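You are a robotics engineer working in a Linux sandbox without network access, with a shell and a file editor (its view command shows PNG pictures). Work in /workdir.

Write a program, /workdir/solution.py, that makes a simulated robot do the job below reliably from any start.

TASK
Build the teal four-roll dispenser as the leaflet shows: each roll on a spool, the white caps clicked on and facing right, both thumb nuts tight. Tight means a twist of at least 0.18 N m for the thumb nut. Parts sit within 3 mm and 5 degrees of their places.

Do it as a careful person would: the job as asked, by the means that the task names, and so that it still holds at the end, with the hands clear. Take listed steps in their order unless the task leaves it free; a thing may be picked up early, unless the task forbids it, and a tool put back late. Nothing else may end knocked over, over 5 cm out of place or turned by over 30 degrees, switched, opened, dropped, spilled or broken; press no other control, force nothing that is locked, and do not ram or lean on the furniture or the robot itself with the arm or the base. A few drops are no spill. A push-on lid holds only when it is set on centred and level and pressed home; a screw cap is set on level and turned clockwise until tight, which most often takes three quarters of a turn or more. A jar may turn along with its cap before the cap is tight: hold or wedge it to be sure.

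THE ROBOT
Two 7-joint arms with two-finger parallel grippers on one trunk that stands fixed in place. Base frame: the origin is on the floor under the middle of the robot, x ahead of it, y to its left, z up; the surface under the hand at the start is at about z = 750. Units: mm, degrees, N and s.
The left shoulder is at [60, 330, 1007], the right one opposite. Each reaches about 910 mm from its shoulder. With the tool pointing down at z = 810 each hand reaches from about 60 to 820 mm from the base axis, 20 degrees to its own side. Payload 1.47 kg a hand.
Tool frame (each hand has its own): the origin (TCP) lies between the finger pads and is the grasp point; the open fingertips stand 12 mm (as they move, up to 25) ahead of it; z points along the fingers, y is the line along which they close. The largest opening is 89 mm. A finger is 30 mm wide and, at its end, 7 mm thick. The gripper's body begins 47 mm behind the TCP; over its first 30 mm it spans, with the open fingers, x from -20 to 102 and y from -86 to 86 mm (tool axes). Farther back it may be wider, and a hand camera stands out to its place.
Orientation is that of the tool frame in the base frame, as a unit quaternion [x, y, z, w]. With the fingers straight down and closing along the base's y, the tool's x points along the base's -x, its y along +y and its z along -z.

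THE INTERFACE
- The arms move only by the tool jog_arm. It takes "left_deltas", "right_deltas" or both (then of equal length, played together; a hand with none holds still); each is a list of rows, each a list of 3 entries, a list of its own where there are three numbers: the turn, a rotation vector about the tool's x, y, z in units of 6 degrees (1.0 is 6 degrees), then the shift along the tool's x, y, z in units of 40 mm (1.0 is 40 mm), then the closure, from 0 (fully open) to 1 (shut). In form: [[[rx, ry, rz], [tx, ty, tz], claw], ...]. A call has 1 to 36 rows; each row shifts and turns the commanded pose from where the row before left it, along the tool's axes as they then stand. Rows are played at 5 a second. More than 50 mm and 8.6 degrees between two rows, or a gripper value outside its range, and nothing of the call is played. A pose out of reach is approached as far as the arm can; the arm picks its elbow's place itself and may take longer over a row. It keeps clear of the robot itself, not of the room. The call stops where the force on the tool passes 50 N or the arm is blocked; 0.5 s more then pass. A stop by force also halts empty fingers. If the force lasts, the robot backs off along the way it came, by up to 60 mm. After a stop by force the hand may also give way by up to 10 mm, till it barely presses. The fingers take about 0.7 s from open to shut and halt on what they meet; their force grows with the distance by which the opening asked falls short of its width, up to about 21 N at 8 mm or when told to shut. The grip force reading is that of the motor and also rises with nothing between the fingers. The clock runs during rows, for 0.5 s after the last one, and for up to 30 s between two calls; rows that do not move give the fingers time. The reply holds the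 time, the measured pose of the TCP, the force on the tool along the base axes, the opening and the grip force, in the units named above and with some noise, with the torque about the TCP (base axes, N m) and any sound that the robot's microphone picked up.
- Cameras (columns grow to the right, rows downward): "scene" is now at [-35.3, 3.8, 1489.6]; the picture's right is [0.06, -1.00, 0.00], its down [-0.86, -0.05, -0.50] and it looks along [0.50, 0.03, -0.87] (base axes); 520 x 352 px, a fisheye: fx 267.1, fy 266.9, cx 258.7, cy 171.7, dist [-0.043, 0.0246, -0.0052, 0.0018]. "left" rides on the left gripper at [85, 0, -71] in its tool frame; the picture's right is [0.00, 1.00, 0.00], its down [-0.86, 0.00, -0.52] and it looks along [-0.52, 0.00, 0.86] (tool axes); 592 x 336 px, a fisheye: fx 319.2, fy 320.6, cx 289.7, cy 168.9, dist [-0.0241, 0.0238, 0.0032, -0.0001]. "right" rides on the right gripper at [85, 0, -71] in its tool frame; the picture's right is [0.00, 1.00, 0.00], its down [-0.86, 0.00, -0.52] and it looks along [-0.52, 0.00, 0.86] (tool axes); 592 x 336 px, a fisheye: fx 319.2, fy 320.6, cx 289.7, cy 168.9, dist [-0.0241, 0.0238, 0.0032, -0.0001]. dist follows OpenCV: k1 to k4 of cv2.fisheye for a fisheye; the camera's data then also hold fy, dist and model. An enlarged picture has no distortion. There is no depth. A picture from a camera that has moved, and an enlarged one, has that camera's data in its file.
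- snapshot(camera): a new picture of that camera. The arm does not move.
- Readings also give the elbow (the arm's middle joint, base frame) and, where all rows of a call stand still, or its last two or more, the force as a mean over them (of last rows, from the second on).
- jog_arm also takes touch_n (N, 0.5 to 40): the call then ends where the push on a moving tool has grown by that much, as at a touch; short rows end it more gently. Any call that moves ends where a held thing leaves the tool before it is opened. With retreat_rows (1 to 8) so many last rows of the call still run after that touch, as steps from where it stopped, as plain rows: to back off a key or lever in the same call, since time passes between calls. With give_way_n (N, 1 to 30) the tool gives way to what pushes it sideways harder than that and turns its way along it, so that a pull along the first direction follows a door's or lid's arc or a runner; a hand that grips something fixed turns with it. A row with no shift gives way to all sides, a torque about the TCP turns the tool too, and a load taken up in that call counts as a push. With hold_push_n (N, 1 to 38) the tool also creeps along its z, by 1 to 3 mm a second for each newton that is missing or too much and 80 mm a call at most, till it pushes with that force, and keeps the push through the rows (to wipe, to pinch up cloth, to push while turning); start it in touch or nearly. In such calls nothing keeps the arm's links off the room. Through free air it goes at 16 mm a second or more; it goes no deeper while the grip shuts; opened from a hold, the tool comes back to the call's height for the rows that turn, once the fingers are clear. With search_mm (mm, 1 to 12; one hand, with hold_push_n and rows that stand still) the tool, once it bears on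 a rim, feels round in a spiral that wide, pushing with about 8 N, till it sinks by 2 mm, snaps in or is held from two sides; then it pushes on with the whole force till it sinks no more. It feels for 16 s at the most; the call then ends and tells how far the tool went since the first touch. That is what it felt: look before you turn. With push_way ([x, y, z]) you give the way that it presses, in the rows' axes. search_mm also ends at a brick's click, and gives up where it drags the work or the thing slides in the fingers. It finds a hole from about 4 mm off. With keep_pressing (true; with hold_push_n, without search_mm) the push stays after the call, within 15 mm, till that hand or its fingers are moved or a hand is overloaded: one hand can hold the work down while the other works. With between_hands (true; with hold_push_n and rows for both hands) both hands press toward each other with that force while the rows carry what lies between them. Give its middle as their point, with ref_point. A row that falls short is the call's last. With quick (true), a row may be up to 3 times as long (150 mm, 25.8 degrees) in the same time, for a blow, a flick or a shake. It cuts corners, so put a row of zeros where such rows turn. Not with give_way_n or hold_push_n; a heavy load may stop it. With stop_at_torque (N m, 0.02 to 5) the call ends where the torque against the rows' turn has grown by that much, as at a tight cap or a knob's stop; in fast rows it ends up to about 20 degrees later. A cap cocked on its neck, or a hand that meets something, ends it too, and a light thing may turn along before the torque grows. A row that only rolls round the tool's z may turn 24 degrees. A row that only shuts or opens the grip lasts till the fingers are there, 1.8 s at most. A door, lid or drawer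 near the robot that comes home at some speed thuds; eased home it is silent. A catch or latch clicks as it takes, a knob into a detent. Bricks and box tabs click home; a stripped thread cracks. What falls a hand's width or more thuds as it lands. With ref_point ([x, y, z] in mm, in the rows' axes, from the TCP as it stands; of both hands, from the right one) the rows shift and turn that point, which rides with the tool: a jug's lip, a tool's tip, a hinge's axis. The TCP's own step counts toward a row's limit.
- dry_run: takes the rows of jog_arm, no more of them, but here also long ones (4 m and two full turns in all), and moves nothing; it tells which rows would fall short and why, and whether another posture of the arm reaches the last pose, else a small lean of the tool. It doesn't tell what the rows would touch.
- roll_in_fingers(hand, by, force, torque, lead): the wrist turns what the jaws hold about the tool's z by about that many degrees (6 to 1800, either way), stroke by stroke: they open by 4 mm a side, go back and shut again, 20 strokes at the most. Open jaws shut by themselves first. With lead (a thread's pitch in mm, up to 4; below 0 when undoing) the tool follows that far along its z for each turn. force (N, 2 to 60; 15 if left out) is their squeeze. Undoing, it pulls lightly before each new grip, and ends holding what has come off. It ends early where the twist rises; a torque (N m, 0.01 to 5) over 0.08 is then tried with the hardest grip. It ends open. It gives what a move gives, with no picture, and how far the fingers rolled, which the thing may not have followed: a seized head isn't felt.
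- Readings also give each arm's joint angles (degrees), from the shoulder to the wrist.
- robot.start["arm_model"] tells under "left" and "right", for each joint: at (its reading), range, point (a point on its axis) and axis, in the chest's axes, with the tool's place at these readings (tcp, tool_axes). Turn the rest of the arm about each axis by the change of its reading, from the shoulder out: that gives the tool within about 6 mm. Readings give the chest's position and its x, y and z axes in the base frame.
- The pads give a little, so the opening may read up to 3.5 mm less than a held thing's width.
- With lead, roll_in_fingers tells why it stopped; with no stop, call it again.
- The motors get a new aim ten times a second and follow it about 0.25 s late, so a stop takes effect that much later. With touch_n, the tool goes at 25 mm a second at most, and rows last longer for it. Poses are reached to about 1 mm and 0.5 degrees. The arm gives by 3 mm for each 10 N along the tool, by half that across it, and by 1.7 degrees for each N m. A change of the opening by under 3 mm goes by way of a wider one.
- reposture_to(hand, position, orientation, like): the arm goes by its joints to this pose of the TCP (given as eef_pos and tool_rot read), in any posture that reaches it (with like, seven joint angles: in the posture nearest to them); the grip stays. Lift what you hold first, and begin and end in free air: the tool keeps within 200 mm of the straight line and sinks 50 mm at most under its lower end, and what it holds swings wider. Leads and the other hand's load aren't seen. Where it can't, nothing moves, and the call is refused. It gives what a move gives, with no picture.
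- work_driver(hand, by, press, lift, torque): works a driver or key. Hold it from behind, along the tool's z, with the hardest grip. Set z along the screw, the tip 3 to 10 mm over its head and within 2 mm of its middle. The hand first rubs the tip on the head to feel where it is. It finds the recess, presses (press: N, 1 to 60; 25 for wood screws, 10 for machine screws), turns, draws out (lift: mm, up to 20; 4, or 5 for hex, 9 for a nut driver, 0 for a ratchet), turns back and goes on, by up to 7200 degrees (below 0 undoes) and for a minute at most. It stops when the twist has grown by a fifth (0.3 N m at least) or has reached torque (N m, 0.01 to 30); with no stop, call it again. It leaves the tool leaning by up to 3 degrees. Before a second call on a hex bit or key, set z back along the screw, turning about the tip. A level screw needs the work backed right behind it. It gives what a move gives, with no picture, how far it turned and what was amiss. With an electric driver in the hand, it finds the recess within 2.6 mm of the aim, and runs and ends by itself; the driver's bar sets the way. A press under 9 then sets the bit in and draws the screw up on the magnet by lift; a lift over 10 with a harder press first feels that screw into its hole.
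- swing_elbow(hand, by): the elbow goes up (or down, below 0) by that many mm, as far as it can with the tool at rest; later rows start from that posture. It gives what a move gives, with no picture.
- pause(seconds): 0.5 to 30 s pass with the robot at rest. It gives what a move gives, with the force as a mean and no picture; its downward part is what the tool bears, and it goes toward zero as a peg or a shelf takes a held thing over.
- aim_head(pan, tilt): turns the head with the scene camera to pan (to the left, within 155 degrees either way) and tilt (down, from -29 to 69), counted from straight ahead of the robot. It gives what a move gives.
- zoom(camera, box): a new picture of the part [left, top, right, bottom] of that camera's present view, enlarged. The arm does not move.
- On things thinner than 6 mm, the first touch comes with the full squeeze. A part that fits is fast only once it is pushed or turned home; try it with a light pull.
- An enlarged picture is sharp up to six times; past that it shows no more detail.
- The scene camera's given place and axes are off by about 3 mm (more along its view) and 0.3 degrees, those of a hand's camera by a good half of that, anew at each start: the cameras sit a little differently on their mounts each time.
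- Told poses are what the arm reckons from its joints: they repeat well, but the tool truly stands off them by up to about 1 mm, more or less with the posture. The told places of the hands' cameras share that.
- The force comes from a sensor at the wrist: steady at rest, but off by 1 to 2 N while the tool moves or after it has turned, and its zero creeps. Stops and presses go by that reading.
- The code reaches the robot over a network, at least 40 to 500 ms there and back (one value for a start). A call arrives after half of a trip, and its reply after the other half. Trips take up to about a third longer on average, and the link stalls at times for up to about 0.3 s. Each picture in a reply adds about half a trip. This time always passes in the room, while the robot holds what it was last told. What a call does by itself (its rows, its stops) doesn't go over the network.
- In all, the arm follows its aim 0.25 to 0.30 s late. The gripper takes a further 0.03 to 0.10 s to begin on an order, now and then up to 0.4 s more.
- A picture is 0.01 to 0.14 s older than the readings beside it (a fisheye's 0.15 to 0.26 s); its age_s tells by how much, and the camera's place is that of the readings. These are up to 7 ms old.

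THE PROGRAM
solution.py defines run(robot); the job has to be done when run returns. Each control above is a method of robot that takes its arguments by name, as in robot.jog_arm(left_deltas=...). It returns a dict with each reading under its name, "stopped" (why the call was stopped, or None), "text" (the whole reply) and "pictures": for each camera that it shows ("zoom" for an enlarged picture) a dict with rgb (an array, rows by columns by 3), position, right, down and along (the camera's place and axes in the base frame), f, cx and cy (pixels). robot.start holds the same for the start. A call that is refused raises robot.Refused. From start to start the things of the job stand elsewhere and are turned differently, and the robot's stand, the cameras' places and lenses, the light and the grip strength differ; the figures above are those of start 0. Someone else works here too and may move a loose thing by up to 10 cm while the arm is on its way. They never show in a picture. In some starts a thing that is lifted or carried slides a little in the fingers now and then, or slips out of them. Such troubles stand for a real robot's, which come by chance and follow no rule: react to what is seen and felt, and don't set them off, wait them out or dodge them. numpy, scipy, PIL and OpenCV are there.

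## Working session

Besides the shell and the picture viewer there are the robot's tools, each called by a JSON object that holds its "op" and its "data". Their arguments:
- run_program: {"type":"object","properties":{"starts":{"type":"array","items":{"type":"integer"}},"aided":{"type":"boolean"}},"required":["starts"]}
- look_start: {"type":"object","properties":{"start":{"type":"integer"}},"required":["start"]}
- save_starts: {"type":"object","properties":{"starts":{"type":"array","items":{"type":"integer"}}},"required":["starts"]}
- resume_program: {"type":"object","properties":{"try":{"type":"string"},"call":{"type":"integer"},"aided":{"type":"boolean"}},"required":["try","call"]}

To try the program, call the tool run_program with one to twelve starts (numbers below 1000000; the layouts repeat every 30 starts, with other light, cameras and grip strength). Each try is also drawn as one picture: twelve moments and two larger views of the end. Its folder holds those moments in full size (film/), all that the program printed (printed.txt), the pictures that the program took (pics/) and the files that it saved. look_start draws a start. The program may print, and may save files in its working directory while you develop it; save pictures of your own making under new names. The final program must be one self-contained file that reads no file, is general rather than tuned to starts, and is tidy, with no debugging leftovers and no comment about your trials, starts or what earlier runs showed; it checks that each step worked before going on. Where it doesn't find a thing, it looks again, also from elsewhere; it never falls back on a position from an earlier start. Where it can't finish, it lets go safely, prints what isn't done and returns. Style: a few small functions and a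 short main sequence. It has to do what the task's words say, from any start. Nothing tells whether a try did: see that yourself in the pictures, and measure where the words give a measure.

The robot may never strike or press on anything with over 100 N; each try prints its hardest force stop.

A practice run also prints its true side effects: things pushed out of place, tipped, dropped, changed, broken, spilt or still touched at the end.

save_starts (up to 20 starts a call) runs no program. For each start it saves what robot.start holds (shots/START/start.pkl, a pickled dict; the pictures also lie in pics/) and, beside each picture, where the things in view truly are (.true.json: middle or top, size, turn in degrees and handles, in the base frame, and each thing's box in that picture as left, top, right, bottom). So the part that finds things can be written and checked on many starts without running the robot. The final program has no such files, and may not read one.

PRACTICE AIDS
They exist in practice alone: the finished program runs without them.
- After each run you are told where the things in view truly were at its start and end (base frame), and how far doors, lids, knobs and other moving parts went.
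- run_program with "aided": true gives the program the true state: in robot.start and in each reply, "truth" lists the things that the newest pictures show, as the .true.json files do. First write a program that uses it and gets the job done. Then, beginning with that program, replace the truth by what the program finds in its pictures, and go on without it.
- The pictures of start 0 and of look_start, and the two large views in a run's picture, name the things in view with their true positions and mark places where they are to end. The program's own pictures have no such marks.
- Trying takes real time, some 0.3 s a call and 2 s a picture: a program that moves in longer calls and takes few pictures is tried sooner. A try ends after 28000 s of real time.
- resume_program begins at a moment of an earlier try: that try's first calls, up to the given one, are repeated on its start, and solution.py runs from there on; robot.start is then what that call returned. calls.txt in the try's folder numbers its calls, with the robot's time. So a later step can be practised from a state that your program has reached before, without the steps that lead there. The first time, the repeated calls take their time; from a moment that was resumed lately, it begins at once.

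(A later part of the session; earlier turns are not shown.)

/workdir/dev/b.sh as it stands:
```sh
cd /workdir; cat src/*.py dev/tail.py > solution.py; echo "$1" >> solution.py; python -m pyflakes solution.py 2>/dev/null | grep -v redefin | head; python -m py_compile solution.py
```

View /workdir/runs/063_start4016/film.png

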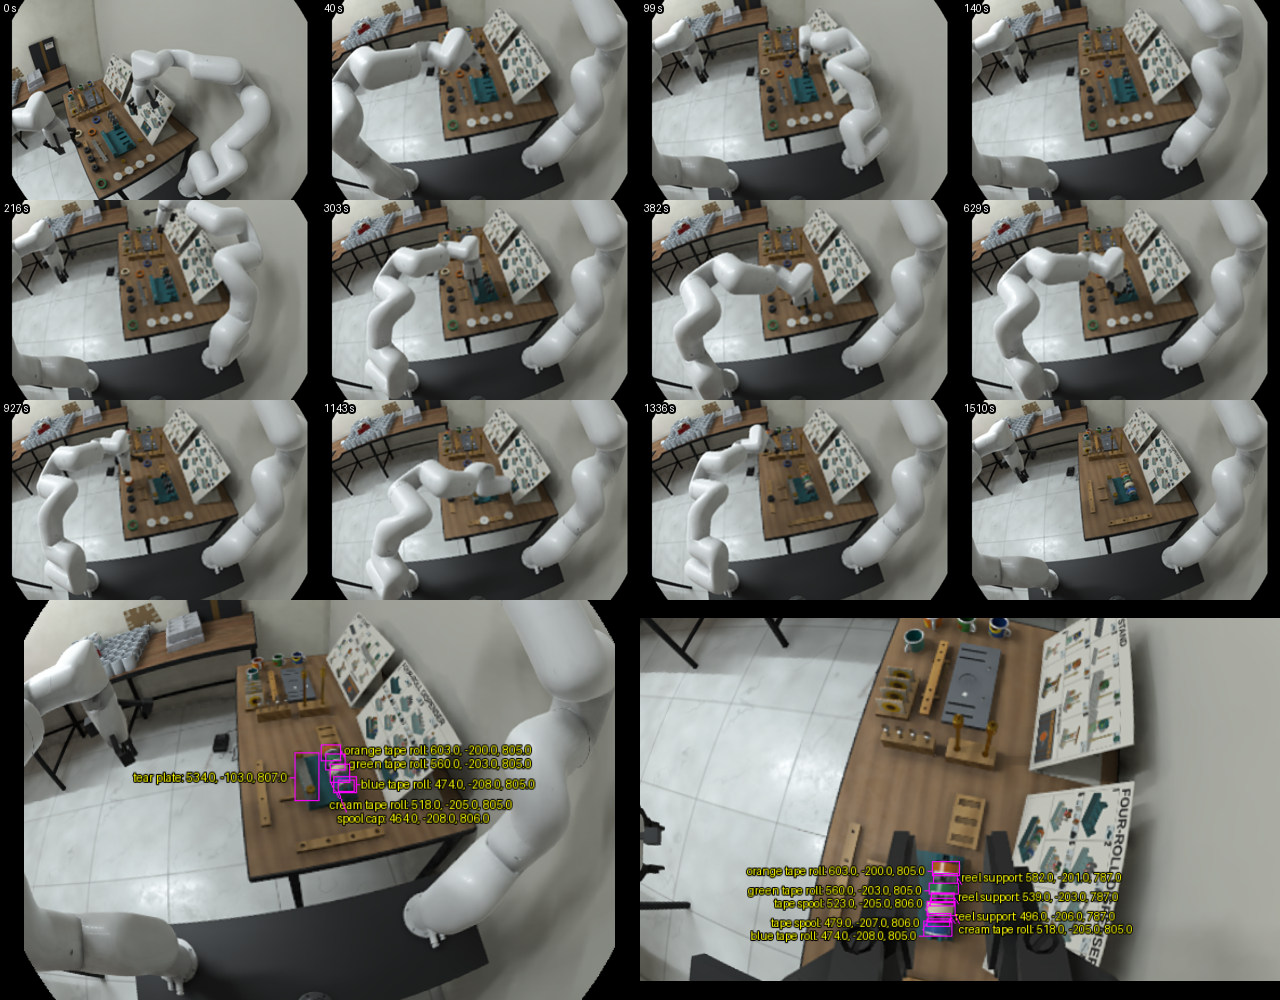

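```bash
cd /workdir && sed -n '85,100p;150,173p' runs/063_start4016/calls.txt | tr '\n' ';'; echo; for d in runs/063_*; do awk -v d=$d '{if($4=="jog_arm" && $2-t>9){printf "c%d:%.0fs ",$1,$2-t}; t=$2} END{print d}' $d/calls.txt; done; sed -n 1,60p dev/tail.py
```

```text
85 168.5 s zoom;86 170.4 s reposture_to;87 173.3 s jog_arm;88 175.7 s jog_arm;89 193.7 s jog_arm;90 195.6 s jog_arm;91 197.2 s jog_arm;92 198.5 s pause;93 198.8 s zoom;94 200.9 s reposture_to;95 202.2 s reposture_to;96 203.5 s reposture_to;97 204.9 s reposture_to;98 206.3 s reposture_to;99 208.3 s reposture_to;100 208.6 s zoom;150 294.1 s reposture_to;151 295.1 s reposture_to;152 296.5 s pause;153 296.8 s zoom;154 298.9 s reposture_to;155 300.3 s pause;156 300.7 s zoom;157 302.7 s reposture_to;158 305.2 s jog_arm;159 307.6 s jog_arm;160 324.1 s jog_arm;161 325.4 s jog_arm;162 326.9 s reposture_to;163 328.2 s pause;164 328.5 s zoom;165 330.6 s reposture_to;166 332.0 s pause;167 332.3 s zoom;168 334.6 s reposture_to;169 338.7 s jog_arm;170 340.3 s jog_arm;171 341.9 s jog_arm;172 343.3 s pause;173 343.6 s zoom;
runs/063_start4012
runs/063_start4013
c124:17s c136:11s runs/063_start4014
c574:17s runs/063_start4015
c89:18s c160:16s runs/063_start4016
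runs/063_start4017
runs/063_start4018
runs/063_start4019
c294:15s runs/063_start4020
runs/063_start4021
runs/063_start4022
c89:18s runs/063_start4030

# ======== development log
import pickle, time, sys, traceback, resource
from functools import cache
np.set_printoptions(precision=1,suppress=True,linewidth=200)
class D: truth=[]; n=0; z=-1; t=0; recs=[]; bench=None
class Proxy:
    def __init__(s,r): s.r=r; s.start=r.start; s.Refused=r.Refused
    def __getattr__(s,name):
        def call(**k):
            try: r=getattr(s.r,name)(**k)
            except s.Refused as e: D.n+=1; log('REFUSED',name,k,e); raise
            D.n+=1; D.t=r.get('time',D.t)
            if name=='zoom': D.z+=1; D.truth=r.get('truth') or []
            L=[l.split(';')[0][:100] for l in r['text'].split('\n') if not l.startswith(('left_','right_','time','chest','head','hardest','stops so','truth')) and 'joints allow' not in l and l.strip()]
            side=k.get('hand') or ('left' if 'left_deltas' in k else 'right')
            o={a:b for a,b in k.items() if a in('touch_n','hold_push_n','search_mm','by','torque','stop_at_torque','give_way_n')}
            if name=='reposture_to' and norm(np.subtract(r[side+'_eef_pos'],k['position']))>3: L.append('SHORT of %s'%np.array(k['position']))
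            if name=='reposture_to' and abs(np.subtract(r[side+'_joint angles'],k['like'])).max()>35: L.append('POSTURE %s %s'%(r[side+'_joint angles'],np.array(k['like'])))
            if name not in('zoom','snapshot','aim_head') and (L or o): log('  ',name[:4],*['%s=%s'%x for x in o.items()],np.array(r[side+'_eef_pos']),'F',np.array(r[side+'_force']),'w',r[side+'_grip_width'],*[l.replace('stopped in row','row').replace(' (left hand)','').replace(' (right hand)','').replace('the force on the tool changed by as much as was asked','touch').replace('it sank and bears again, or is held from two sides','sank').replace('tool went since the first touch','went') for l in L])
            return r
        return call
import builtins
def print(*a):
    with open('log.txt','a') as f: builtins.print(*a,file=f)
def log(*a): print('c%d z%d'%(D.n,D.z),*a)
def pack(t): return (t.kind.name,t.pose.copy(),[pack(f) for f in t.fittings])
def err(t,quiet=0):
    N={'support':'reel support','spool':'tape spool','cap':'spool cap'}; k=t.kind
    T=D.truth['things'] if isinstance(D.truth,dict) else D.truth
    T=[x for x in T if x['name']==N.get(k.name,k.name.replace(' reel',' roll').replace(' roll',' tape roll'))]
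    if not T: return ''
    c=apply(t.pose,(k.shape.edges[:,0].min(0)+k.shape.edges[:,0].max(0))/2); x=min(T,key=lambda x:norm(c-x['centre']))
    if quiet and norm(c-x['centre'])<4 and abs(x['tilt']-tilt(t.pose))<8: return ''
    return 'ERR %s t%s'%(c-x['centre'],x['tilt'])
def tilt(p): return np.degrees(np.arccos(np.clip(p[2,2],-1,1)))
def wrap(owner,name):
    def deco(f):
        old=globals()[name] if owner is None else getattr(owner,name)
        new=lambda *a,**k: f(old,*a,**k)
        globals().__setitem__(name,new) if owner is None else setattr(owner,name,new)
    return deco
@wrap(View,'__init__')
def _(old,s,p,c,*a): old(s,p,c,*a); s.z=D.z; s.corr=c
for nm in ('track','find'):
    @wrap(None,nm)
    def _(old,V,t,o,*a,nm=nm):
        r=old(V,t,o,*a); D.recs.append((V[-1].z,[(s.z,s.corr,[pack(x) for x in s.foreground]) for s in V],nm,pack(t),[pack(x) for x in o],a,r[0],pack(r[1]))); return r
@wrap(Bench,'update')
def _(old,s,t,sc,b):
    log('  see',t.kind.name,'%.2f'%sc,b.place,'t%.1f'%tilt(b.pose),'moved',offset(t.pose,b.pose)[:3],err(b)); return old(s,t,sc,b)
@wrap(Bench,'seek')
def _(old,s,*a):
    M=list(s.missing); n=len(D.recs); old(s,*a); R=[x for x in D.recs[n:] if x[5][1]==a[2]]
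    if M and len(M)<12: log('SEEK',*['%s %.2f %s t%.0f %s'%(x[3][0],x[6],x[7][1][:3,3].round().astype(int),tilt(x[7][1]),err(unpack(x[7]),1)) for x in R],*['MISSING '+t.kind.name for t in s.missing])
@wrap(Arm,'calibrate')
def _(old,s): old(s); log('cal',offset(np.eye(4),s.correction))
@wrap(None,'plan')
def _(old,b,*a,**k):
    r=old(b,*a,**k)
```

```bash
cd /workdir && sh dev/b.sh "FAST=True; STOP=5" && tail -3 solution.py
```

```text
    except Exception: print(traceback.format_exc(-3))
    pickle.dump(D.recs,open('recs.pkl','wb')); log('END t=%.0f cpu=%.0f mem=%dMB'%(D.t,time.process_time(),resource.getrusage(0).ru_maxrss/1024))
FAST=True; STOP=5
```

{"op": "run_program", "data": {"starts": [4016,4014,4030], "aided": true}}

```text
start 4016: the program ran to its end; ended at 294 s after 167 calls; force stops 0; side effects: none; picture: runs/064_start4016/film.png
truly, at the start (base frame, mm): reel support middle [762.0, -222.0, 785.0], turned 180.0 degrees; reel support middle [720.0, -222.0, 785.0], turned 180.0 degrees; reel support middle [678.0, -222.0, 785.0], turned 180.0 degrees; tape spool middle [652.0, 79.0, 765.0], turned 87.0 degrees; orange tape roll middle [700.0, -47.0, 759.0], turned -34.0 degrees; tape spool middle [570.0, 33.0, 771.0], turned 180.0 degrees; green tape roll middle [330.0, 44.0, 759.0], turned -171.0 degrees; tape spool middle [500.0, 33.0, 771.0], turned 180.0 degrees; cream tape roll middle [742.0, 51.0, 759.0], turned -19.0 degrees; tape spool middle [430.0, 33.0, 771.0], turned 180.0 degrees; blue tape roll middle [795.0, -115.0, 759.0], turned -8.0 degrees; tear plate middle [536.0, -36.0, 764.0], turned -175.0 degrees; spool cap middle [323.0, -57.0, 765.0], turned 180.0 degrees; spool cap middle [323.0, -127.0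, 765.0], turned 180.0 degrees; spool cap middle [323.0, -197.0, 765.0], turned 180.0 degrees; spool cap middle [323.0, -267.0, 765.0], turned 180.0 degrees
truly, at the end (base frame, mm): reel support middle [535.0, -209.0, 787.0], turned 180.0 degrees; reel support middle [578.0, -209.0, 787.0], turned 180.0 degrees; reel support middle [492.0, -209.0, 787.0], turned -179.0 degrees; tape spool middle [652.0, 79.0, 765.0], turned 87.0 degrees; orange tape roll middle [700.0, -47.0, 759.0], turned -34.0 degrees; tape spool middle [570.0, 33.0, 771.0], turned 180.0 degrees; green tape roll middle [330.0, 44.0, 759.0], turned -171.0 degrees; tape spool middle [500.0, 33.0, 771.0], turned 180.0 degrees; cream tape roll middle [742.0, 51.0, 759.0], turned -19.0 degrees; tape spool middle [430.0, 33.0, 771.0], turned 180.0 degrees; blue tape roll middle [795.0, -115.0, 759.0], turned -8.0 degrees; tear plate middle [534.0, -109.0, 807.0], turned -180.0 degrees; spool cap middle [323.0, -57.0, 765.0], turned 180.0 degrees; spool cap middle [323.0, -127.0, 765.0], turned 180.0 degrees; spool cap middle [323.0, -197.0, 765.0], turned 180.0 degrees; spool cap middle [323.0, -267.0, 765.0], turned 180.0 degrees

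start 4014: the program ran to its end; ended at 311 s after 173 calls; force stops 0; side effects: none; picture: runs/064_start4014/film.png
truly, at the start (base frame, mm): reel support middle [762.0, -122.0, 785.0], turned 180.0 degrees; reel support middle [720.0, -122.0, 785.0], turned 180.0 degrees; reel support middle [678.0, -122.0, 785.0], turned 180.0 degrees; tape spool middle [640.0, 133.0, 771.0], turned 180.0 degrees; orange tape roll middle [685.0, 40.0, 759.0], turned 180.0 degrees; tape spool middle [559.0, 176.0, 765.0], turned 0.0 degrees; green tape roll middle [340.0, 143.0, 759.0], turned -178.0 degrees; tape spool middle [500.0, 133.0, 771.0], turned 180.0 degrees; cream tape roll middle [786.0, 83.0, 759.0], turned 94.0 degrees; tape spool middle [430.0, 133.0, 771.0], turned 180.0 degrees; blue tape roll middle [766.0, -10.0, 759.0], turned 90.0 degrees; tear plate middle [531.0, 58.0, 764.0], turned 178.0 degrees; spool cap middle [323.0, 43.0, 765.0], turned 180.0 degrees; spool cap middle [323.0, -27.0, 765.0], turned 180.0 degrees; spool cap middle [323.0, -97.0, 765.0], turned 180.0 degrees; spool cap middle [323.0, -167.0, 765.0], turned 180.0 degrees
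truly, at the end (base frame, mm): reel support middle [492.0, -109.0, 787.0], turned -180.0 degrees; reel support middle [578.0, -109.0, 787.0], turned -180.0 degrees; reel support middle [535.0, -109.0, 787.0], turned -180.0 degrees; tape spool middle [640.0, 133.0, 771.0], turned 180.0 degrees; orange tape roll middle [685.0, 40.0, 759.0], turned 180.0 degrees; tape spool middle [559.0, 176.0, 765.0], turned 0.0 degrees; green tape roll middle [340.0, 143.0, 759.0], turned -178.0 degrees; tape spool middle [500.0, 133.0, 771.0], turned 180.0 degrees; cream tape roll middle [786.0, 83.0, 759.0], turned 94.0 degrees; tape spool middle [430.0, 133.0, 771.0], turned 180.0 degrees; blue tape roll middle [766.0, -10.0, 759.0], turned 90.0 degrees; tear plate middle [534.0, -9.0, 807.0], turned 180.0 degrees; spool cap middle [323.0, 43.0, 765.0], turned 180.0 degrees; spool cap middle [323.0, -27.0, 765.0], turned 180.0 degrees; spool cap middle [323.0, -97.0, 765.0], turned 180.0 degrees; spool cap middle [323.0, -167.0, 765.0], turned 180.0 degrees

start 4030: the program ran to its end; ended at 255 s after 161 calls; force stops 0; side effects: none; picture: runs/064_start4030/film.png
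truly, at the start (base frame, mm): reel support middle [762.0, -122.0, 785.0], turned 180.0 degrees; reel support middle [720.0, -122.0, 785.0], turned 180.0 degrees; reel support middle [678.0, -122.0, 785.0], turned 180.0 degrees; tape spool middle [640.0, 133.0, 771.0], turned 180.0 degrees; orange tape roll middle [687.0, 29.0, 759.0], turned 155.0 degrees; tape spool middle [570.0, 133.0, 771.0], turned 180.0 degrees; green tape roll middle [321.0, 125.0, 759.0], turned -146.0 degrees; tape spool middle [500.0, 133.0, 771.0], turned 180.0 degrees; cream tape roll middle [744.0, 139.0, 759.0], turned 133.0 degrees; tape spool middle [430.0, 133.0, 771.0], turned 180.0 degrees; blue tape roll middle [782.0, 17.0, 759.0], turned -41.0 degrees; tear plate middle [534.0, 72.0, 764.0], turned -176.0 degrees; spool cap middle [323.0, 43.0, 765.0], turned 180.0 degrees; spool cap middle [323.0, -27.0, 765.0], turned 180.0 degrees; spool cap middle [323.0, -97.0, 765.0], turned 180.0 degrees; spool cap middle [326.0, -198.0, 761.0], turned 74.0 degrees
truly, at the end (base frame, mm): reel support middle [492.0, -109.0, 787.0], turned -179.0 degrees; reel support middle [578.0, -109.0, 787.0], turned -180.0 degrees; reel support middle [535.0, -109.0, 787.0], turned -180.0 degrees; tape spool middle [640.0, 133.0, 771.0], turned 180.0 degrees; orange tape roll middle [687.0, 29.0, 759.0], turned 155.0 degrees; tape spool middle [570.0, 133.0, 771.0], turned 180.0 degrees; green tape roll middle [321.0, 125.0, 759.0], turned -146.0 degrees; tape spool middle [500.0, 133.0, 771.0], turned 180.0 degrees; cream tape roll middle [744.0, 139.0, 759.0], turned 133.0 degrees; tape spool middle [430.0, 133.0, 771.0], turned 180.0 degrees; blue tape roll middle [782.0, 17.0, 759.0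], turned -41.0 degrees; tear plate middle [536.0, -10.0, 807.0], turned -180.0 degrees; spool cap middle [323.0, 43.0, 765.0], turned 180.0 degrees; spool cap middle [323.0, -27.0, 765.0], turned 180.0 degrees; spool cap middle [323.0, -97.0, 765.0], turned 180.0 degrees; spool cap middle [326.0, -198.0, 761.0], turned 74.0 degrees
```

```bash
cd /workdir && cp finals/v4.py solution.py; sed -n '/STEP support 1/,$p' runs/064_start4016/log.txt | grep -v "plan " | cut -c1-170; grep -h -B5 -A3 search_mm runs/064_start40{14,30}/log.txt | cut -c1-200
```

```text
c29 z6 STEP support 1 t=44 cpu=35
c38 z8   see support 0.88 [ 721.4 -223.9  785. ] t0.0 moved [ 1.9 -1.1 -0. ] ERR [ 1.4 -1.9 -0. ] t0
c40 z8    jog_ touch_n=8 [ 721.  -224.   807.2] F [0.  0.  0.2] w 25.9
c42 z8    jog_ touch_n=6 [ 721.4 -224.   832.2] F [-0.1  0.2 -0.5] w 13.9
c49 z9   see support 0.97 [ 577.4 -210.7  822. ] t0.1 moved [-0.   0.   0.2] ERR [ 1.4 -1.7  0. ] t0
c49 z9   see base 0.89 [ 536.3 -209.   750.7] t0.0 moved [1.9 1.1 0.8] 
c49 z9   target [ 579.4 -209.5  809.9]
c51 z9    jog_ touch_n=4 [ 579.4 -210.   821.5] F [ 0.  -0.6  0.2] w 13.9 row 11: touch
c52 z9    jog_ hold_push_n=5 [ 579.7 -210.   821.4] F [-2.4 -2.   4.3] w 13.9
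c53 z9    jog_ hold_push_n=5 search_mm=3 [ 578.5 -210.   809.5] F [-0.2 -0.4  0.7] w 13.9 the right went: [-1.2, 0.0, -11.9] row 8: sank
c57 z10   see base 0.86 [ 536.6 -209.   750.7] t0.1 moved [0.3 0.1 0. ] 
c57 z10   see support 0.99 [ 579.9 -209.3  787.7] t0.0 moved [ 0.6  0.  -0. ] ERR [ 1.9 -0.3  0.7] t0
c57 z10 STEP support 2 t=116 cpu=40
c72 z12   see support 0.89 [ 763.  -223.6  785. ] t0.0 moved [ 1.5 -1.  -0. ] ERR [ 1.  -1.6 -0. ] t0
c74 z12    jog_ touch_n=8 [ 763.2 -223.5  808.1] F [-0.3 -0.1  0.1] w 25.9
c76 z12    jog_ touch_n=6 [ 762.9 -223.8  832.2] F [-0.2 -0.1 -0.3] w 13.9
c85 z13   see support 0.97 [ 537.4 -209.7  823.3] t0.1 moved [ 0.  -0.3  0.3] ERR [ 1.4 -2.7  0.3] t0
c85 z13   see base 0.85 [ 536.7 -209.4  750.8] t0.1 moved [ 0.1 -0.4  0.1] 
c85 z13   target [ 536.8 -208.9  810.5]
c87 z13    jog_ touch_n=4 [ 536.9 -208.9  822.1] F [-0.4 -0.2  0.2] w 13.9 row 11: touch
c88 z13    jog_ hold_push_n=5 [ 536.9 -209.1  821.9] F [-2.1 -0.6  4.2] w 13.9
c89 z13    jog_ hold_push_n=5 search_mm=3 [ 535.9 -210.   809.5] F [-0.3  0.1  0.5] w 13.9 the right went: [-1.1, -1.0, -12.4] row 8: sank
c93 z14   see base 0.81 [ 536.6 -209.   750.9] t0.2 moved [-0.1  0.4  0.1] 
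c93 z14   see support 0.95 [ 536.8 -209.4  787.8] t0.1 moved [ 0.  0. -0.] ERR [ 1.8 -0.4  0.8] t0
c93 z14 STEP support 3 t=175 cpu=44
c108 z16   see support 0.84 [ 679.2 -223.8  785. ] t0.0 moved [ 1.8 -1.  -0. ] ERR [ 1.2 -1.8 -0. ] t0
c110 z16    jog_ touch_n=8 [ 679.3 -223.6  806.8] F [ 0.1 -0.1  0.1] w 25.9
c112 z16    jog_ touch_n=6 [ 679.1 -223.8  832.6] F [ 0.1  0.2 -0.5] w 13.9
c120 z17   see support 0.96 [ 494.1 -209.   823.1] t0.3 moved [-0.   0.1  0.2] ERR [ 1.1 -2.   0.1] t0
c120 z17   see base 0.82 [ 536.4 -209.1  750.9] t0.2 moved [-0.2 -0.1 -0. ] 
c120 z17   target [ 493.6 -208.9  810.1]
c122 z17    jog_ touch_n=4 [ 493.9 -208.9  821.8] F [ 0.1 -0.5  0.1] w 13.9 row 11: touch
c123 z17    jog_ hold_push_n=5 [ 494.  -209.1  821.6] F [-1.8 -1.2  4.2] w 13.9
c124 z17    jog_ hold_push_n=5 search_mm=3 [ 492.5 -209.9  809.3] F [ 0.  -0.3  0.3] w 13.9 the right went: [-1.4, -0.7, -12.3] row 8: sank
c128 z18   see base 0.82 [ 536.5 -208.5  750.8] t0.2 moved [ 0.   0.6 -0.1] 
c128 z18   see support 0.96 [ 493.5 -208.5  788. ] t0.2 moved [-0.   0.6 -0.1] ERR [1.5 0.5 1. ] t0
c128 z18 STEP tear plate t=229 cpu=47
c142 z20   see tear plate 0.78 [535.9 -36.  763.6] t0.7 moved [-0.4  0.9 -0.3] ERR [-0.1  0.  -0.4] t0
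c144 z20    jog_ touch_n=8 [536.1 -35.8 781.9] F [ 0.2  0.1 -0.1] w 35.5
c146 z20    jog_ touch_n=6 [536.2 -35.1 807.9] F [-0.5 -0.2 -1.3] w 24.0
c153 z21   see tear plate 0.71 [ 537.2 -144.4  840. ] t1.1 moved [ 0.2  0.1 -2. ] ERR [ 0.2  0.6 -2. ] t1
c153 z21   see base 0.71 [ 535.1 -208.4  749.7] t0.2 moved [-1.3  0.1 -1.1] 
c153 z21   rail [ 534.8 -108.4  806.7] yaw 0.25
c153 z21   target [ 535.2 -108.4  827.1]
c155 z21    jog_ touch_n=4 [ 534.8 -109.   829.4] F [ 0.5 -0.8  0.6] w 24.0 row 17: touch
c159 z22   see base 0.67 [ 535.1 -208.4  749.5] t0.2 moved [ 0.  -0.  -0.2] 
c159 z22   see tear plate 0.73 [ 534.  -108.8  805.9] t0.2 moved [-0.8 -0.4 -0.8] ERR [-0.   0.2 -1.1] t0
c162 z22    jog_ touch_n=8 [ 534.2 -109.1  833.2] F [-1.1  1.6  4.7] w 0.0
c163 z22 STEP clearing the hands t=287 cpu=53
The dispenser is built.
c167 z22 END t=294 cpu=53 mem=288MB
c60 z10   see support 0.82 [ 580.5 -109.4  821.1] t0.6 moved [-0.1 -2.3 -0.8] ERR [ 0.5 -0.4 -0.9] t0
c60 z10   see base 0.86 [ 535.5 -108.1  749.7] t0.0 moved [-1.7  0.3 -0.2] 
c60 z10   target [ 578.5 -106.2  810. ]
c62 z10    jog_ touch_n=4 [ 578.9 -106.1  822.8] F [-0.4 -0.5  0. ] w 13.9 row 10: touch
c63 z10    jog_ hold_push_n=5 [ 579.  -106.2  822.7] F [-2.2 -1.2  3.9] w 13.9
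c64 z10    jog_ hold_push_n=5 search_mm=3 [ 577.4 -107.9  809.4] F [-0.3 -0.7  0.9] w 13.9 the right went: [-1.6, -1.8, -13.2] row 8: sank
c68 z11   see base 0.90 [ 535.2 -108.1  749.7] t0.0 moved [-0.2 -0.1 -0.1] 
c68 z11   see support 0.96 [ 578.2 -108.   786.7] t0.0 moved [-0.2  0.2 -0. ] ERR [ 0.2  1.  -0.3] t0
c68 z11 STEP support 2 t=141 cpu=46
--
c128 z18   see support 0.84 [ 492.4 -109.7  820.5] t0.3 moved [-0.1 -2.1 -1. ] ERR [ 0.4 -0.7 -1.5] t0
c128 z18   see base 0.82 [ 535.5 -108.3  749.3] t0.1 moved [ 0.2 -0.1 -0.2] 
c128 z18   target [ 492.6 -106.2  809.2]
c130 z18    jog_ touch_n=4 [ 493. -106.  822.] F [-0.1 -0.5  0.3] w 13.9 row 10: touch
c131 z18    jog_ hold_push_n=5 [ 493.1 -106.2  821.8] F [-2.4 -1.8  6. ] w 13.9
c132 z18    jog_ hold_push_n=5 search_mm=3 [ 491.2 -108.7  808.7] F [0.1 0.  1.1] w 13.9 the right went: [-2.1, -2.3, -13.0] row 8: sank
c136 z19   see base 0.83 [ 535.4 -108.1  749.3] t0.1 moved [-0.1  0.1 -0. ] 
c136 z19   see support 0.99 [ 492.5 -108.3  786.3] t0.1 moved [-0.  -0.1 -0. ] ERR [ 0.5  0.7 -0.7] t0
c136 z19 STEP tear plate t=252 cpu=54
--
c81 z13   see support 0.83 [ 535.9 -111.4  820.6] t0.4 moved [ 0.  -1.1 -1. ] ERR [ 0.9 -2.4 -0.4] t0
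c81 z13   see base 0.84 [ 535.7 -109.9  749.8] t0.1 moved [ 0.2 -0.4  0.2] 
c81 z13   target [ 535.7 -109.1  810.4]
c83 z13    jog_ touch_n=4 [ 535.7 -108.9  822.1] F [-0.1 -0.3  0. ] w 13.9 row 11: touch
c84 z13    jog_ hold_push_n=5 [ 535.8 -109.3  821.7] F [-2.8 -1.7  5.5] w 13.9
c85 z13    jog_ hold_push_n=5 search_mm=3 [ 534.6 -110.   809.8] F [-0.3  0.   0.8] w 13.9 the right went: [-1.0, -0.5, -11.8] row 8: sank
c89 z14   see base 0.85 [ 535.6 -110.1  749.6] t0.1 moved [-0.1 -0.2 -0.2] 
c89 z14   see support 0.95 [ 535.7 -110.5  786.7] t0.1 moved [-0.  -0.7 -0. ] ERR [ 0.7 -1.5 -0.3] t0
c89 z14 STEP support 3 t=153 cpu=46
--
c116 z17   see support 0.81 [ 493.  -111.3  821.2] t0.8 moved [-0.  -0.7 -0.6] ERR [-0.  -2.3 -0.8] t0
c116 z17   see base 0.85 [ 535.6 -109.6  749.7] t0.1 moved [0.  0.4 0.1] 
c116 z17   target [ 492.7 -109.5  809.2]
c118 z17    jog_ touch_n=4 [ 492.7 -109.5  820.8] F [-0.2 -0.3  0. ] w 13.9 row 11: touch
c119 z17    jog_ hold_push_n=5 [ 492.9 -109.7  820.6] F [-1.9 -1.4  4.2] w 13.9
c120 z17    jog_ hold_push_n=5 search_mm=3 [ 491.2 -109.7  808.8] F [0.  0.  0.5] w 13.9 the right went: [-1.4, -0.1, -11.8] row 8: sank
c124 z18   see base 0.84 [ 535.6 -109.5  749.9] t0.1 moved [-0.   0.1  0.1] 
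c124 z18   see support 0.98 [ 492.6 -109.7  786.7] t0.1 moved [-0.1 -0.1 -0. ] ERR [ 0.6 -0.7 -0.3] t0
c124 z18 STEP tear plate t=202 cpu=49
```

```bash
cd /workdir && for f in runs/06[0-2]_*/log.txt runs/05[5-8]_*/log.txt; do awk -v f=$f '/STEP/{s=$0} /search_mm/{print f, substr(s,index(s,"STEP")+5,22), substr($0,1,230)}' $f; done | cut -c6-260 | head -60
```

```text
060_start3010/log.txt support 1 t=53 cpu=50 c54 z9    jog_ hold_push_n=5 search_mm=3 [ 577.7 -108.7  809.8] F [ 0.1  0.1 -0.1] w 13.9 the right went: [-1.3, -0.2, -12.0] row 8: sank
060_start3010/log.txt support 2 t=138 cpu=56 c87 z13    jog_ hold_push_n=5 search_mm=3 [ 535.3 -109.7  809.6] F [-0.2  0.2  0.9] w 13.9 the right went: [-2.2, -0.2, -14.0] row 8: sank
061_start1015/log.txt support 1 t=49 cpu=63 c54 z9    jog_ hold_push_n=5 search_mm=3 [ 577.4 -107.8  809.2] F [ 0.3 -0.2 -0.1] w 13.9 the right went: [-1.3, -1.5, -12.7] row 8: sank
061_start1015/log.txt support 2 t=125 cpu=69 c87 z13    jog_ hold_push_n=5 search_mm=3 [ 534.4 -107.8  809.3] F [ 0.4 -0.2  0.4] w 13.9 the right went: [-1.1, -0.5, -12.1] row 8: sank
061_start1015/log.txt support 3 t=179 cpu=75 c122 z17    jog_ hold_push_n=5 search_mm=3 [ 491.5 -108.4  810.1] F [-0.4  0.3  1. ] w 13.9 the right went: [-1.3, -2.9, -13.1] row 8: sank
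061_start1015/log.txt tear plate t=238 cpu=8 c153 z21    jog_ hold_push_n=5 search_mm=3 [565.7  -8.8 829.8] F [ 1.3 -0.8  2.2] w 24.1 the left went: [0.6, -0.1, -0.5]
061_start1020/log.txt support 1 t=46 cpu=62 c54 z9    jog_ hold_push_n=5 search_mm=3 [ 578.1 -109.5  809.5] F [-0.7 -0.7  0.7] w 14.1 the right went: [-1.5, 0.0, -13.9] row 8: sank
061_start1020/log.txt support 2 t=124 cpu=68 c87 z13    jog_ hold_push_n=5 search_mm=3 [ 535.2 -110.1  809.7] F [-0.4 -0.2  1. ] w 14.1 the right went: [-2.1, 0.1, -13.6] row 8: sank
061_start1020/log.txt support 3 t=173 cpu=74 c122 z17    jog_ hold_push_n=5 search_mm=3 [ 491.6 -109.7  809.4] F [0.9 0.1 0.4] w 14.1 the right went: [-2.3, -1.4, -13.9] row 8: sank
061_start1020/log.txt tear plate t=227 cpu=8 c153 z21    jog_ hold_push_n=5 search_mm=3 [534.6 -10.1 837.2] F [0.  0.  1.2] w 23.9 the left went: [-0.3, 0.7, -4.5] row 8: sank
061_start1023/log.txt tear plate t=211 cpu=7 c149 z21    jog_ hold_push_n=5 search_mm=3 [534.4  -9.5 830.2] F [ 0.2 -0.6  0.8] w 24.1 the left went: [-1.0, -1.3, -6.6] row 8: sank
061_start23/log.txt support 1 t=53 cpu=62 c57 z10    jog_ hold_push_n=5 search_mm=3 [ 577.1 -108.2  813.8] F [0.2 0.3 0. ] w 14.1 the right went: [-1.1, -0.1, -12.0] row 8: sank
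061_start23/log.txt support 2 t=135 cpu=69 c90 z14    jog_ hold_push_n=5 search_mm=3 [ 534.7 -108.6  809.9] F [0.  0.4 0.5] w 14.1 the right went: [-1.0, -1.5, -12.9] row 8: sank
061_start23/log.txt support 3 t=192 cpu=75 c125 z18    jog_ hold_push_n=5 search_mm=3 [ 492.2 -109.   809.4] F [-0.1  0.1  0. ] w 14.1 the right went: [-0.8, -2.1, -13.2] row 8: sank
061_start25/log.txt support 1 t=49 cpu=60 c55 z9    jog_ hold_push_n=5 search_mm=3 [ 577.1 -108.6  809.2] F [-0.4 -0.5 -0.2] w 14.1 the right went: [-0.5, -0.9, -12.5] row 8: sank
061_start25/log.txt support 2 t=124 cpu=66 c88 z13    jog_ hold_push_n=5 search_mm=3 [ 533.4 -109.9  809.9] F [-0.2 -0.3  0.3] w 14.1 the right went: [-1.1, -1.1, -12.3] row 8: sank
061_start25/log.txt support 3 t=177 cpu=72 c123 z17    jog_ hold_push_n=5 search_mm=3 [ 490.1 -108.6  809. ] F [ 0.1 -0.7  0.7] w 14.1 the right went: [-0.8, -0.4, -12.2] row 8: sank
061_start3004/log.txt support 1 t=53 cpu=61 c54 z9    jog_ hold_push_n=5 search_mm=3 [ 577.  -158.2  809.5] F [0. 0. 1.] w 14.0 the right went: [-1.9, -0.6, -12.1] row 8: sank
061_start3004/log.txt support 2 t=132 cpu=66 c95 z15    jog_ hold_push_n=5 search_mm=3 [ 534.3 -158.1  809. ] F [-0.2  0.3  0.7] w 14.0 the right went: [-1.8, -0.5, -12.2] row 8: sank
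061_start3004/log.txt support 3 t=201 cpu=76 c131 z19    jog_ hold_push_n=5 search_mm=3 [ 491.7 -159.   809.9] F [-0.2  0.5  1.3] w 14.0 the right went: [-1.5, -1.4, -12.5] row 8: sank
061_start3009/log.txt support 1 t=49 cpu=61 c54 z9    jog_ hold_push_n=5 search_mm=3 [ 576.3 -208.1  809.7] F [0.  0.3 0.8] w 14.1 the right went: [-1.4, 0.5, -11.5] row 8: sank
061_start3009/log.txt support 3 t=168 cpu=72 c121 z17    jog_ hold_push_n=5 search_mm=3 [ 491.3 -209.6  810. ] F [ 0.1  0.1 -0.2] w 14.1 the right went: [-0.8, -1.0, -12.4] row 8: sank
061_start3010/log.txt support 1 t=58 cpu=60 c54 z9    jog_ hold_push_n=5 search_mm=3 [ 576.9 -110.6  810.6] F [-1.7 -0.3  1. ] w 13.9 the right went: [-2.1, -1.8, 0.2] row 8: sank
061_start3010/log.txt support 2 t=148 cpu=66 c87 z13    jog_ hold_push_n=5 search_mm=3 [ 534.4 -110.9  809. ] F [ 0.3 -0.5  0.5] w 13.9 the right went: [-2.1, -1.3, -13.9] row 8: sank
061_start3010/log.txt support 3 t=212 cpu=71 c123 z17    jog_ hold_push_n=5 search_mm=3 [ 491.2 -109.7  809.4] F [-0.2  0.   0.6] w 13.9 the right went: [-2.0, -1.4, -14.0] row 8: sank
062_start2022/log.txt making the orange reel c291 z42    jog_ hold_push_n=5 search_mm=3 [639.6 133.6 790.3] F [-0.6  0.2  0.5] w 57.6 the left went: [2.6, 0.1, -19.0] row 8: sank
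062_start2022/log.txt making the cream reel  c480 z64    jog_ hold_push_n=5 search_mm=3 [573.3 132.5 794.5] F [-0.4  0.1  0.7] w 57.2 the left went: [-1.4, 0.0, -18.2] row 8: sank
062_start2022/log.txt making the blue reel t c575 z75    jog_ hold_push_n=5 search_mm=3 [495.4 135.1 796. ] F [ 0.2 -0.1  0.6] w 57.2 the left went: [2.1, -1.8, -0.8] row 8: sank
062_start2022/log.txt making the blue reel t c609 z79    jog_ hold_push_n=5 search_mm=3 [500.4 127.3 813.2] F [ 1.7 -3.1  5. ] w 48.0 the left went: [-3.0, -0.3, -0.1]
062_start2022/log.txt making the blue reel t c617 z80    jog_ hold_push_n=5 search_mm=3 [501.2 127.9 813. ] F [ 0.2 -2.3  5.3] w 48.0 the left went: [-0.3, 0.5, 0.1]
062_start2022/log.txt making the blue reel t c625 z81    jog_ hold_push_n=5 search_mm=3 [501.1 127.  812.7] F [ 0.7 -0.1  4.4] w 48.0 the left went: [0.9, -2.4, -1.5]
062_start2022/log.txt making the blue reel t c633 z82    jog_ hold_push_n=5 search_mm=3 [501.5 127.5 813. ] F [-0.7 -0.7  5.4] w 48.0 the left went: [-0.9, 0.7, 0.1]
062_start2022/log.txt making the blue reel t c641 z83    jog_ hold_push_n=5 search_mm=3 [501.5 127.4 812.8] F [-0.8 -3.4  5.4] w 48.0 the left went: [1.2, -0.7, -1.4]
062_start2023/log.txt support 3 t=173 cpu=42 c120 z17    jog_ hold_push_n=5 search_mm=3 [ 491.5 -109.6  809.9] F [-0.1  0.2  0.3] w 14.0 the right went: [-1.0, -0.6, -11.9] row 8: sank
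062_start2023/log.txt making the orange reel c380 z59    jog_ hold_push_n=5 search_mm=3 [639.3 134.8 789.3] F [-0.2  0.   0.6] w 58.0 the left went: [-0.2, 3.8, -18.9] row 8: sank
062_start2023/log.txt making the green reel  c501 z74    jog_ hold_push_n=5 search_mm=3 [427.7 132.8 791.3] F [-0.5 -0.1  0.6] w 57.2 the left went: [-0.1, 2.1, -18.6] row 8: sank
062_start2023/log.txt making the blue reel t c728 z102    jog_ hold_push_n=5 search_mm=3 [498.1 134.6 792.1] F [-0.3 -0.1  1. ] w 57.2 the left went: [0.7, 2.8, -18.7] row 8: sank
062_start2024/log.txt support 1 t=41 cpu=34 c54 z9    jog_ hold_push_n=5 search_mm=3 [ 577.  -209.5  809.7] F [0.2 0.  0.4] w 14.0 the right went: [-1.0, -0.1, -11.8] row 8: sank
062_start2024/log.txt support 2 t=107 cpu=38 c89 z13    jog_ hold_push_n=5 search_mm=3 [ 533.6 -209.7  809.5] F [ 0.1 -0.5  0.2] w 14.0 the right went: [-1.5, -0.7, -12.2] row 8: sank
062_start2024/log.txt support 3 t=158 cpu=42 c123 z17    jog_ hold_push_n=5 search_mm=3 [ 491.7 -209.4  809.3] F [-0.2 -0.3  0.6] w 14.0 the right went: [-0.4, -0.1, -11.9] row 8: sank
062_start2024/log.txt thumb nut 2 t=302 cpu= c219 z30    jog_ hold_push_n=5 search_mm=3 [ 464.9 -108.9  843.9] F [ 0.  -0.1  0.7] w 26.0 the left went: [-0.5, 0.4, -0.2] row 8: sank
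062_start2024/log.txt making the orange reel c300 z41    jog_ hold_push_n=5 search_mm=3 [644.4  32.6 796.5] F [-0.1 -0.4  0.6] w 57.5 the left went: [1.5, 1.8, -19.2] row 8: sank
062_start2024/log.txt making the blue reel t c673 z84    jog_ hold_push_n=5 search_mm=3 [494.7  35.3 796.9] F [-0.2  0.2  0.6] w 58.0 the left went: [1.2, 1.4, -19.0] row 8: sank
062_start2025/log.txt making the orange reel c285 z42    jog_ hold_push_n=5 search_mm=3 [642.1 134.3 791.8] F [-0.3  0.   0.1] w 58.0 the left went: [1.7, 3.2, -18.8] row 8: sank
062_start2025/log.txt making the blue reel t c578 z77    jog_ hold_push_n=5 search_mm=3 [503.1 130.8 795. ] F [-0.3  0.   1. ] w 56.8 the left went: [0.4, 0.9, -18.6] row 8: sank
062_start2026/log.txt support 1 t=40 cpu=35 c54 z9    jog_ hold_push_n=5 search_mm=3 [ 577.1 -157.1  809. ] F [-0.6 -0.7  0.5] w 14.0 the right went: [-1.3, -0.2, -12.0] row 8: sank
062_start2026/log.txt support 2 t=103 cpu=39 c87 z13    jog_ hold_push_n=5 search_mm=3 [ 533.9 -158.6  809.7] F [ 0.5 -0.4  1. ] w 14.0 the right went: [-1.1, -1.4, 0.1] row 8: sank
062_start2026/log.txt support 3 t=152 cpu=43 c122 z17    jog_ hold_push_n=5 search_mm=3 [ 491.2 -158.4  808.7] F [0.1 0.  0.4] w 14.0 the right went: [-1.1, -0.7, -12.2] row 8: sank
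062_start2026/log.txt making the orange reel c250 z35    jog_ hold_push_n=5 search_mm=3 [431.5  83.6 793.5] F [0.  0.4 0.2] w 33.9 the left went: [-0.7, 0.7, -5.0] row 8: sank
062_start2026/log.txt making the orange reel c280 z38    jog_ hold_push_n=5 search_mm=3 [645.4  78.9 794.2] F [-0.7  1.4  0.8] w 57.7 the left went: [-1.6, -2.5, -18.3] row 8: sank
062_start2026/log.txt making the orange reel c310 z41    jog_ hold_push_n=5 search_mm=3 [640.8  84.4 808.7] F [-0.3 -0.3  1.2] w 48.0 the left went: [-3.1, 2.7, -7.4] row 8: sank
062_start2026/log.txt making the green reel  c407 z53    jog_ hold_push_n=5 search_mm=3 [430.6  83.6 791.2] F [ 0.3 -0.1  0.4] w 57.3 the left went: [-2.6, 0.4, -16.2] row 8: sank
062_start2026/log.txt making the cream reel  c500 z64    jog_ hold_push_n=5 search_mm=3 [575.5  81.1 794.5] F [-0.5  0.   0.4] w 58.1 the left went: [-1.2, 0.7, -18.8] row 8: sank
062_start2026/log.txt making the cream reel  c534 z69    jog_ hold_push_n=5 search_mm=3 [571.2  82.9 808.4] F [-0.3  0.   0.8] w 48.0 the left went: [-2.5, 1.3, -7.2] row 8: sank
062_start2027/log.txt support 1 t=40 cpu=35 c54 z9    jog_ hold_push_n=5 search_mm=3 [ 577.5 -107.7  809.3] F [ 0.2 -0.4  1.1] w 14.0 the right went: [-1.1, -0.7, -12.3] row 8: sank
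062_start2027/log.txt support 2 t=104 cpu=39 c88 z14    jog_ hold_push_n=5 search_mm=3 [ 535.1 -108.1  809.8] F [ 0.  -0.2  0.4] w 14.0 the right went: [-0.4, -1.3, -12.8] row 8: sank
062_start2027/log.txt support 3 t=153 cpu=44 c123 z18    jog_ hold_push_n=5 search_mm=3 [ 491.7 -108.9  809.4] F [ 0.7 -0.2  0.5] w 14.0 the right went: [-0.7, -1.9, -12.6] row 8: sank
062_start2027/log.txt making the orange reel c319 z47    jog_ hold_push_n=5 search_mm=3 [639.5 130.4 794.7] F [-0.3  0.4  0.5] w 57.2 the left went: [-0.3, -4.3, -19.3] row 8: sank
062_start2027/log.txt making the orange reel c348 z50    jog_ hold_push_n=5 search_mm=3 [638.6 134.6 808. ] F [-0.8  0.   0.6] w 48.0 the left went: [-3.8, 1.9, -6.9] row 8: sank
062_start2027/log.txt making the blue reel t c608 z81    jog_ hold_push_n=5 search_mm=3 [496.1 134.1 795.9] F [0.  0.1 1.6] w 57.6 the left went: [-3.4, -1.3, -19.0] row 8: sank
```

```bash
cd /workdir && sed -n '/STEP making the blue/,/STEP hanging the blue/p' runs/062_start2022/log.txt | grep -v "touch_n" | cut -c1-170
```

```text
c545 z72 STEP making the blue reel t=860 cpu=117
c551 z73   plan 22.1 left blue roll [786.6   4.9 779.6] z [ 0.6 -0.3 -0.8] cam [ 0.7 -0.4  0.6] w 58 
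c558 z74   see blue roll 0.94 [791.6   2.3 759.2] t1.0 moved [ 0.   0.2 -0.3] ERR [-1.4  0.3  0.2] t0
c558 z74   plan 20.9 left blue roll [786.4   5.1 779.2] z [ 0.6 -0.3 -0.8] cam [ 0.6 -0.4  0.7] w 58 
c571 z75   see blue roll 0.95 [499.7 133.5 810.4] t1.4 moved [ 1.2 -0.7  0.2] ERR [-1.3  0.5 -0.6] t2
c571 z75   see spool 0.89 [499.  133.2 775.7] t0.4 moved [-0.5 -0.1 -0.1] ERR [-1.   0.2 -0.6] t0
c571 z75   target [492.6 137.2 795.5]
c574 z75    jog_ hold_push_n=5 [492.1 137.2 810.3] F [ 0.6  0.  -0.4] w 57.2
c575 z75    jog_ hold_push_n=5 search_mm=3 [495.4 135.1 796. ] F [ 0.2 -0.1  0.6] w 57.2 the left went: [2.1, -1.8, -0.8] row 8: sank
c579 z76   see blue roll 1.02 [500.2 132.2 774.9] t0.4 moved [ 1.3 -1.  -0.3] ERR [-0.8  0.2 -0.1] t0
c579 z76   plan 26.2 left cap [ 317.7 -215.6  781.8] z [ 0.2  0.2 -1. ] cam [-0.9  0.5 -0. ] w 48 
c589 z77   see cap 0.76 [ 314.3 -208.5  762. ] t24.7 moved [-0.1 -1.9  0.4] ERR [-0.8  0.1  0.6] t25
c589 z77   plan 27.9 left cap [ 316.9 -219.2  781.5] z [ 0.1  0.2 -1. ] cam [-0.7  0.7  0.1] w 48 
c602 z78   see cap 0.77 [500.1 131.7 824.3] t8.2 moved [-0.1 -0.1  2.4] ERR [-0.9  0.4 -0.1] t8
c602 z78   see blue roll 0.95 [500.7 132.1 775.1] t0.4 moved [ 0.5 -0.1 -0.1] ERR [-0.3  0.1  0.1] t0
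c605 z79   see cap 0.74 [500.8 132.6 822. ] t0.7 moved [-0. -0.  0.] ERR [-0.2  0.6 -0.5] t1
c605 z79   see blue roll 0.94 [500.9 132.  775.1] t0.4 moved [ 0.2 -0.1 -0. ] ERR [-0.1  0.   0.1] t0
c605 z79   target [503.4 128.9 806.7]
c608 z79    jog_ hold_push_n=5 [503.3 127.5 813.3] F [-1.3 -2.1  4.4] w 48.0
c609 z79    jog_ hold_push_n=5 search_mm=3 [500.4 127.3 813.2] F [ 1.7 -3.1  5. ] w 48.0 the left went: [-3.0, -0.3, -0.1]
c613 z80   see cap 0.75 [502.1 132.1 821.6] t0.3 moved [ 0. -0. -0.] ERR [ 0.1  0.1 -0.9] t0
c613 z80   see blue roll 0.96 [498.3 132.2 775.1] t0.4 moved [-2.6  0.1 -0.1] ERR [-0.7  0.2  0.1] t0
c613 z80   target [501.7 128.8 806.7]
c616 z80    jog_ hold_push_n=5 [501.4 127.2 813. ] F [ 0.  -1.7  4.4] w 48.0
c617 z80    jog_ hold_push_n=5 search_mm=3 [501.2 127.9 813. ] F [ 0.2 -2.3  5.3] w 48.0 the left went: [-0.3, 0.5, 0.1]
c621 z81   see cap 0.74 [497.3 133.  821.7] t0.2 moved [-0.   0.   0.1] ERR [-0.7  0.   0.2] t0
c621 z81   see blue roll 0.95 [498.7 132.6 775.1] t0.4 moved [0.4 0.4 0. ] ERR [-0.3  0.6  0.1] t0
c621 z81   target [500.1 129.4 806.6]
c624 z81    jog_ hold_push_n=5 [500.3 129.3 814.1] F [ 1.2 -0.7  4.7] w 48.0
c625 z81    jog_ hold_push_n=5 search_mm=3 [501.1 127.  812.7] F [ 0.7 -0.1  4.4] w 48.0 the left went: [0.9, -2.4, -1.5]
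c629 z82   see cap 0.72 [500.6 132.8 821.4] t0.3 moved [-0.  0.  0.] ERR [-0.4 -0.2 -0.1] t1
c629 z82   see blue roll 0.96 [498.3 131.9 775. ] t0.3 moved [-0.4 -0.6 -0.1] ERR [-0.7 -0.1  0. ] t0
c629 z82   target [502.8 128.3 806.5]
c632 z82    jog_ hold_push_n=5 [502.6 126.6 812.9] F [-0.8 -1.3  4.5] w 48.0
c633 z82    jog_ hold_push_n=5 search_mm=3 [501.5 127.5 813. ] F [-0.7 -0.7  5.4] w 48.0 the left went: [-0.9, 0.7, 0.1]
c637 z83   see cap 0.73 [496.1 132.5 822. ] t0.5 moved [-0. -0.  0.] ERR [-0.9  0.5 -0.5] t1
c637 z83   see blue roll 0.95 [498.7 131.9 775. ] t0.3 moved [ 0.4 -0.1 -0. ] ERR [-0.3 -0.1  0. ] t0
c637 z83   target [499.2 128.8 806.5]
c640 z83    jog_ hold_push_n=5 [500.3 128.1 814.3] F [ 1.  -0.6  2.7] w 48.0
c641 z83    jog_ hold_push_n=5 search_mm=3 [501.5 127.4 812.8] F [-0.8 -3.4  5.4] w 48.0 the left went: [1.2, -0.7, -1.4]
making the blue reel: it does not go in
c672 z86 SEEK cap 0.88 [ 312 -208  762] t10 
c672 z86   plan 24.9 left cap [ 311.8 -210.9  780.6] z [ 0.   0.2 -1. ] cam [-0.7 -0.7 -0.1] w 48 
c681 z87   see cap 0.83 [ 312.6 -208.5  762.2] t13.0 moved [ 0.4 -0.8  0.2] ERR [-0.3  0.9  0.7] t15
c681 z87   plan 23.7 left cap [ 313.4 -212.2  784.2] z [ 0.3  0.3 -0.9] cam [-0.8 -0.4 -0.4] w 48 
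c694 z88   see cap 0.74 [497.9 132.  820.3] t1.9 moved [ 0.  -0.  -1.7] ERR [-1.1 -0.  -0.2] t2
c694 z88   see blue roll 0.95 [497.9 132.  775.1] t0.3 moved [-0.8  0.1  0.1] ERR [-1.1 -0.   0.1] t0
c694 z88   target [494.4 132.  810.6]
c702 z88    jog_ hold_push_n=20 [499.4 130.8 814.2] F [-6.9  1.8 19.9] w 14.8
c703 z88 STEP hanging the blue reel t=1191 cpu=140
```

```bash
cd /workdir && cmp solution.py finals/v4.py && cmp solution.py runs/063_start4012/solution.py && echo same
```

```text
same
```

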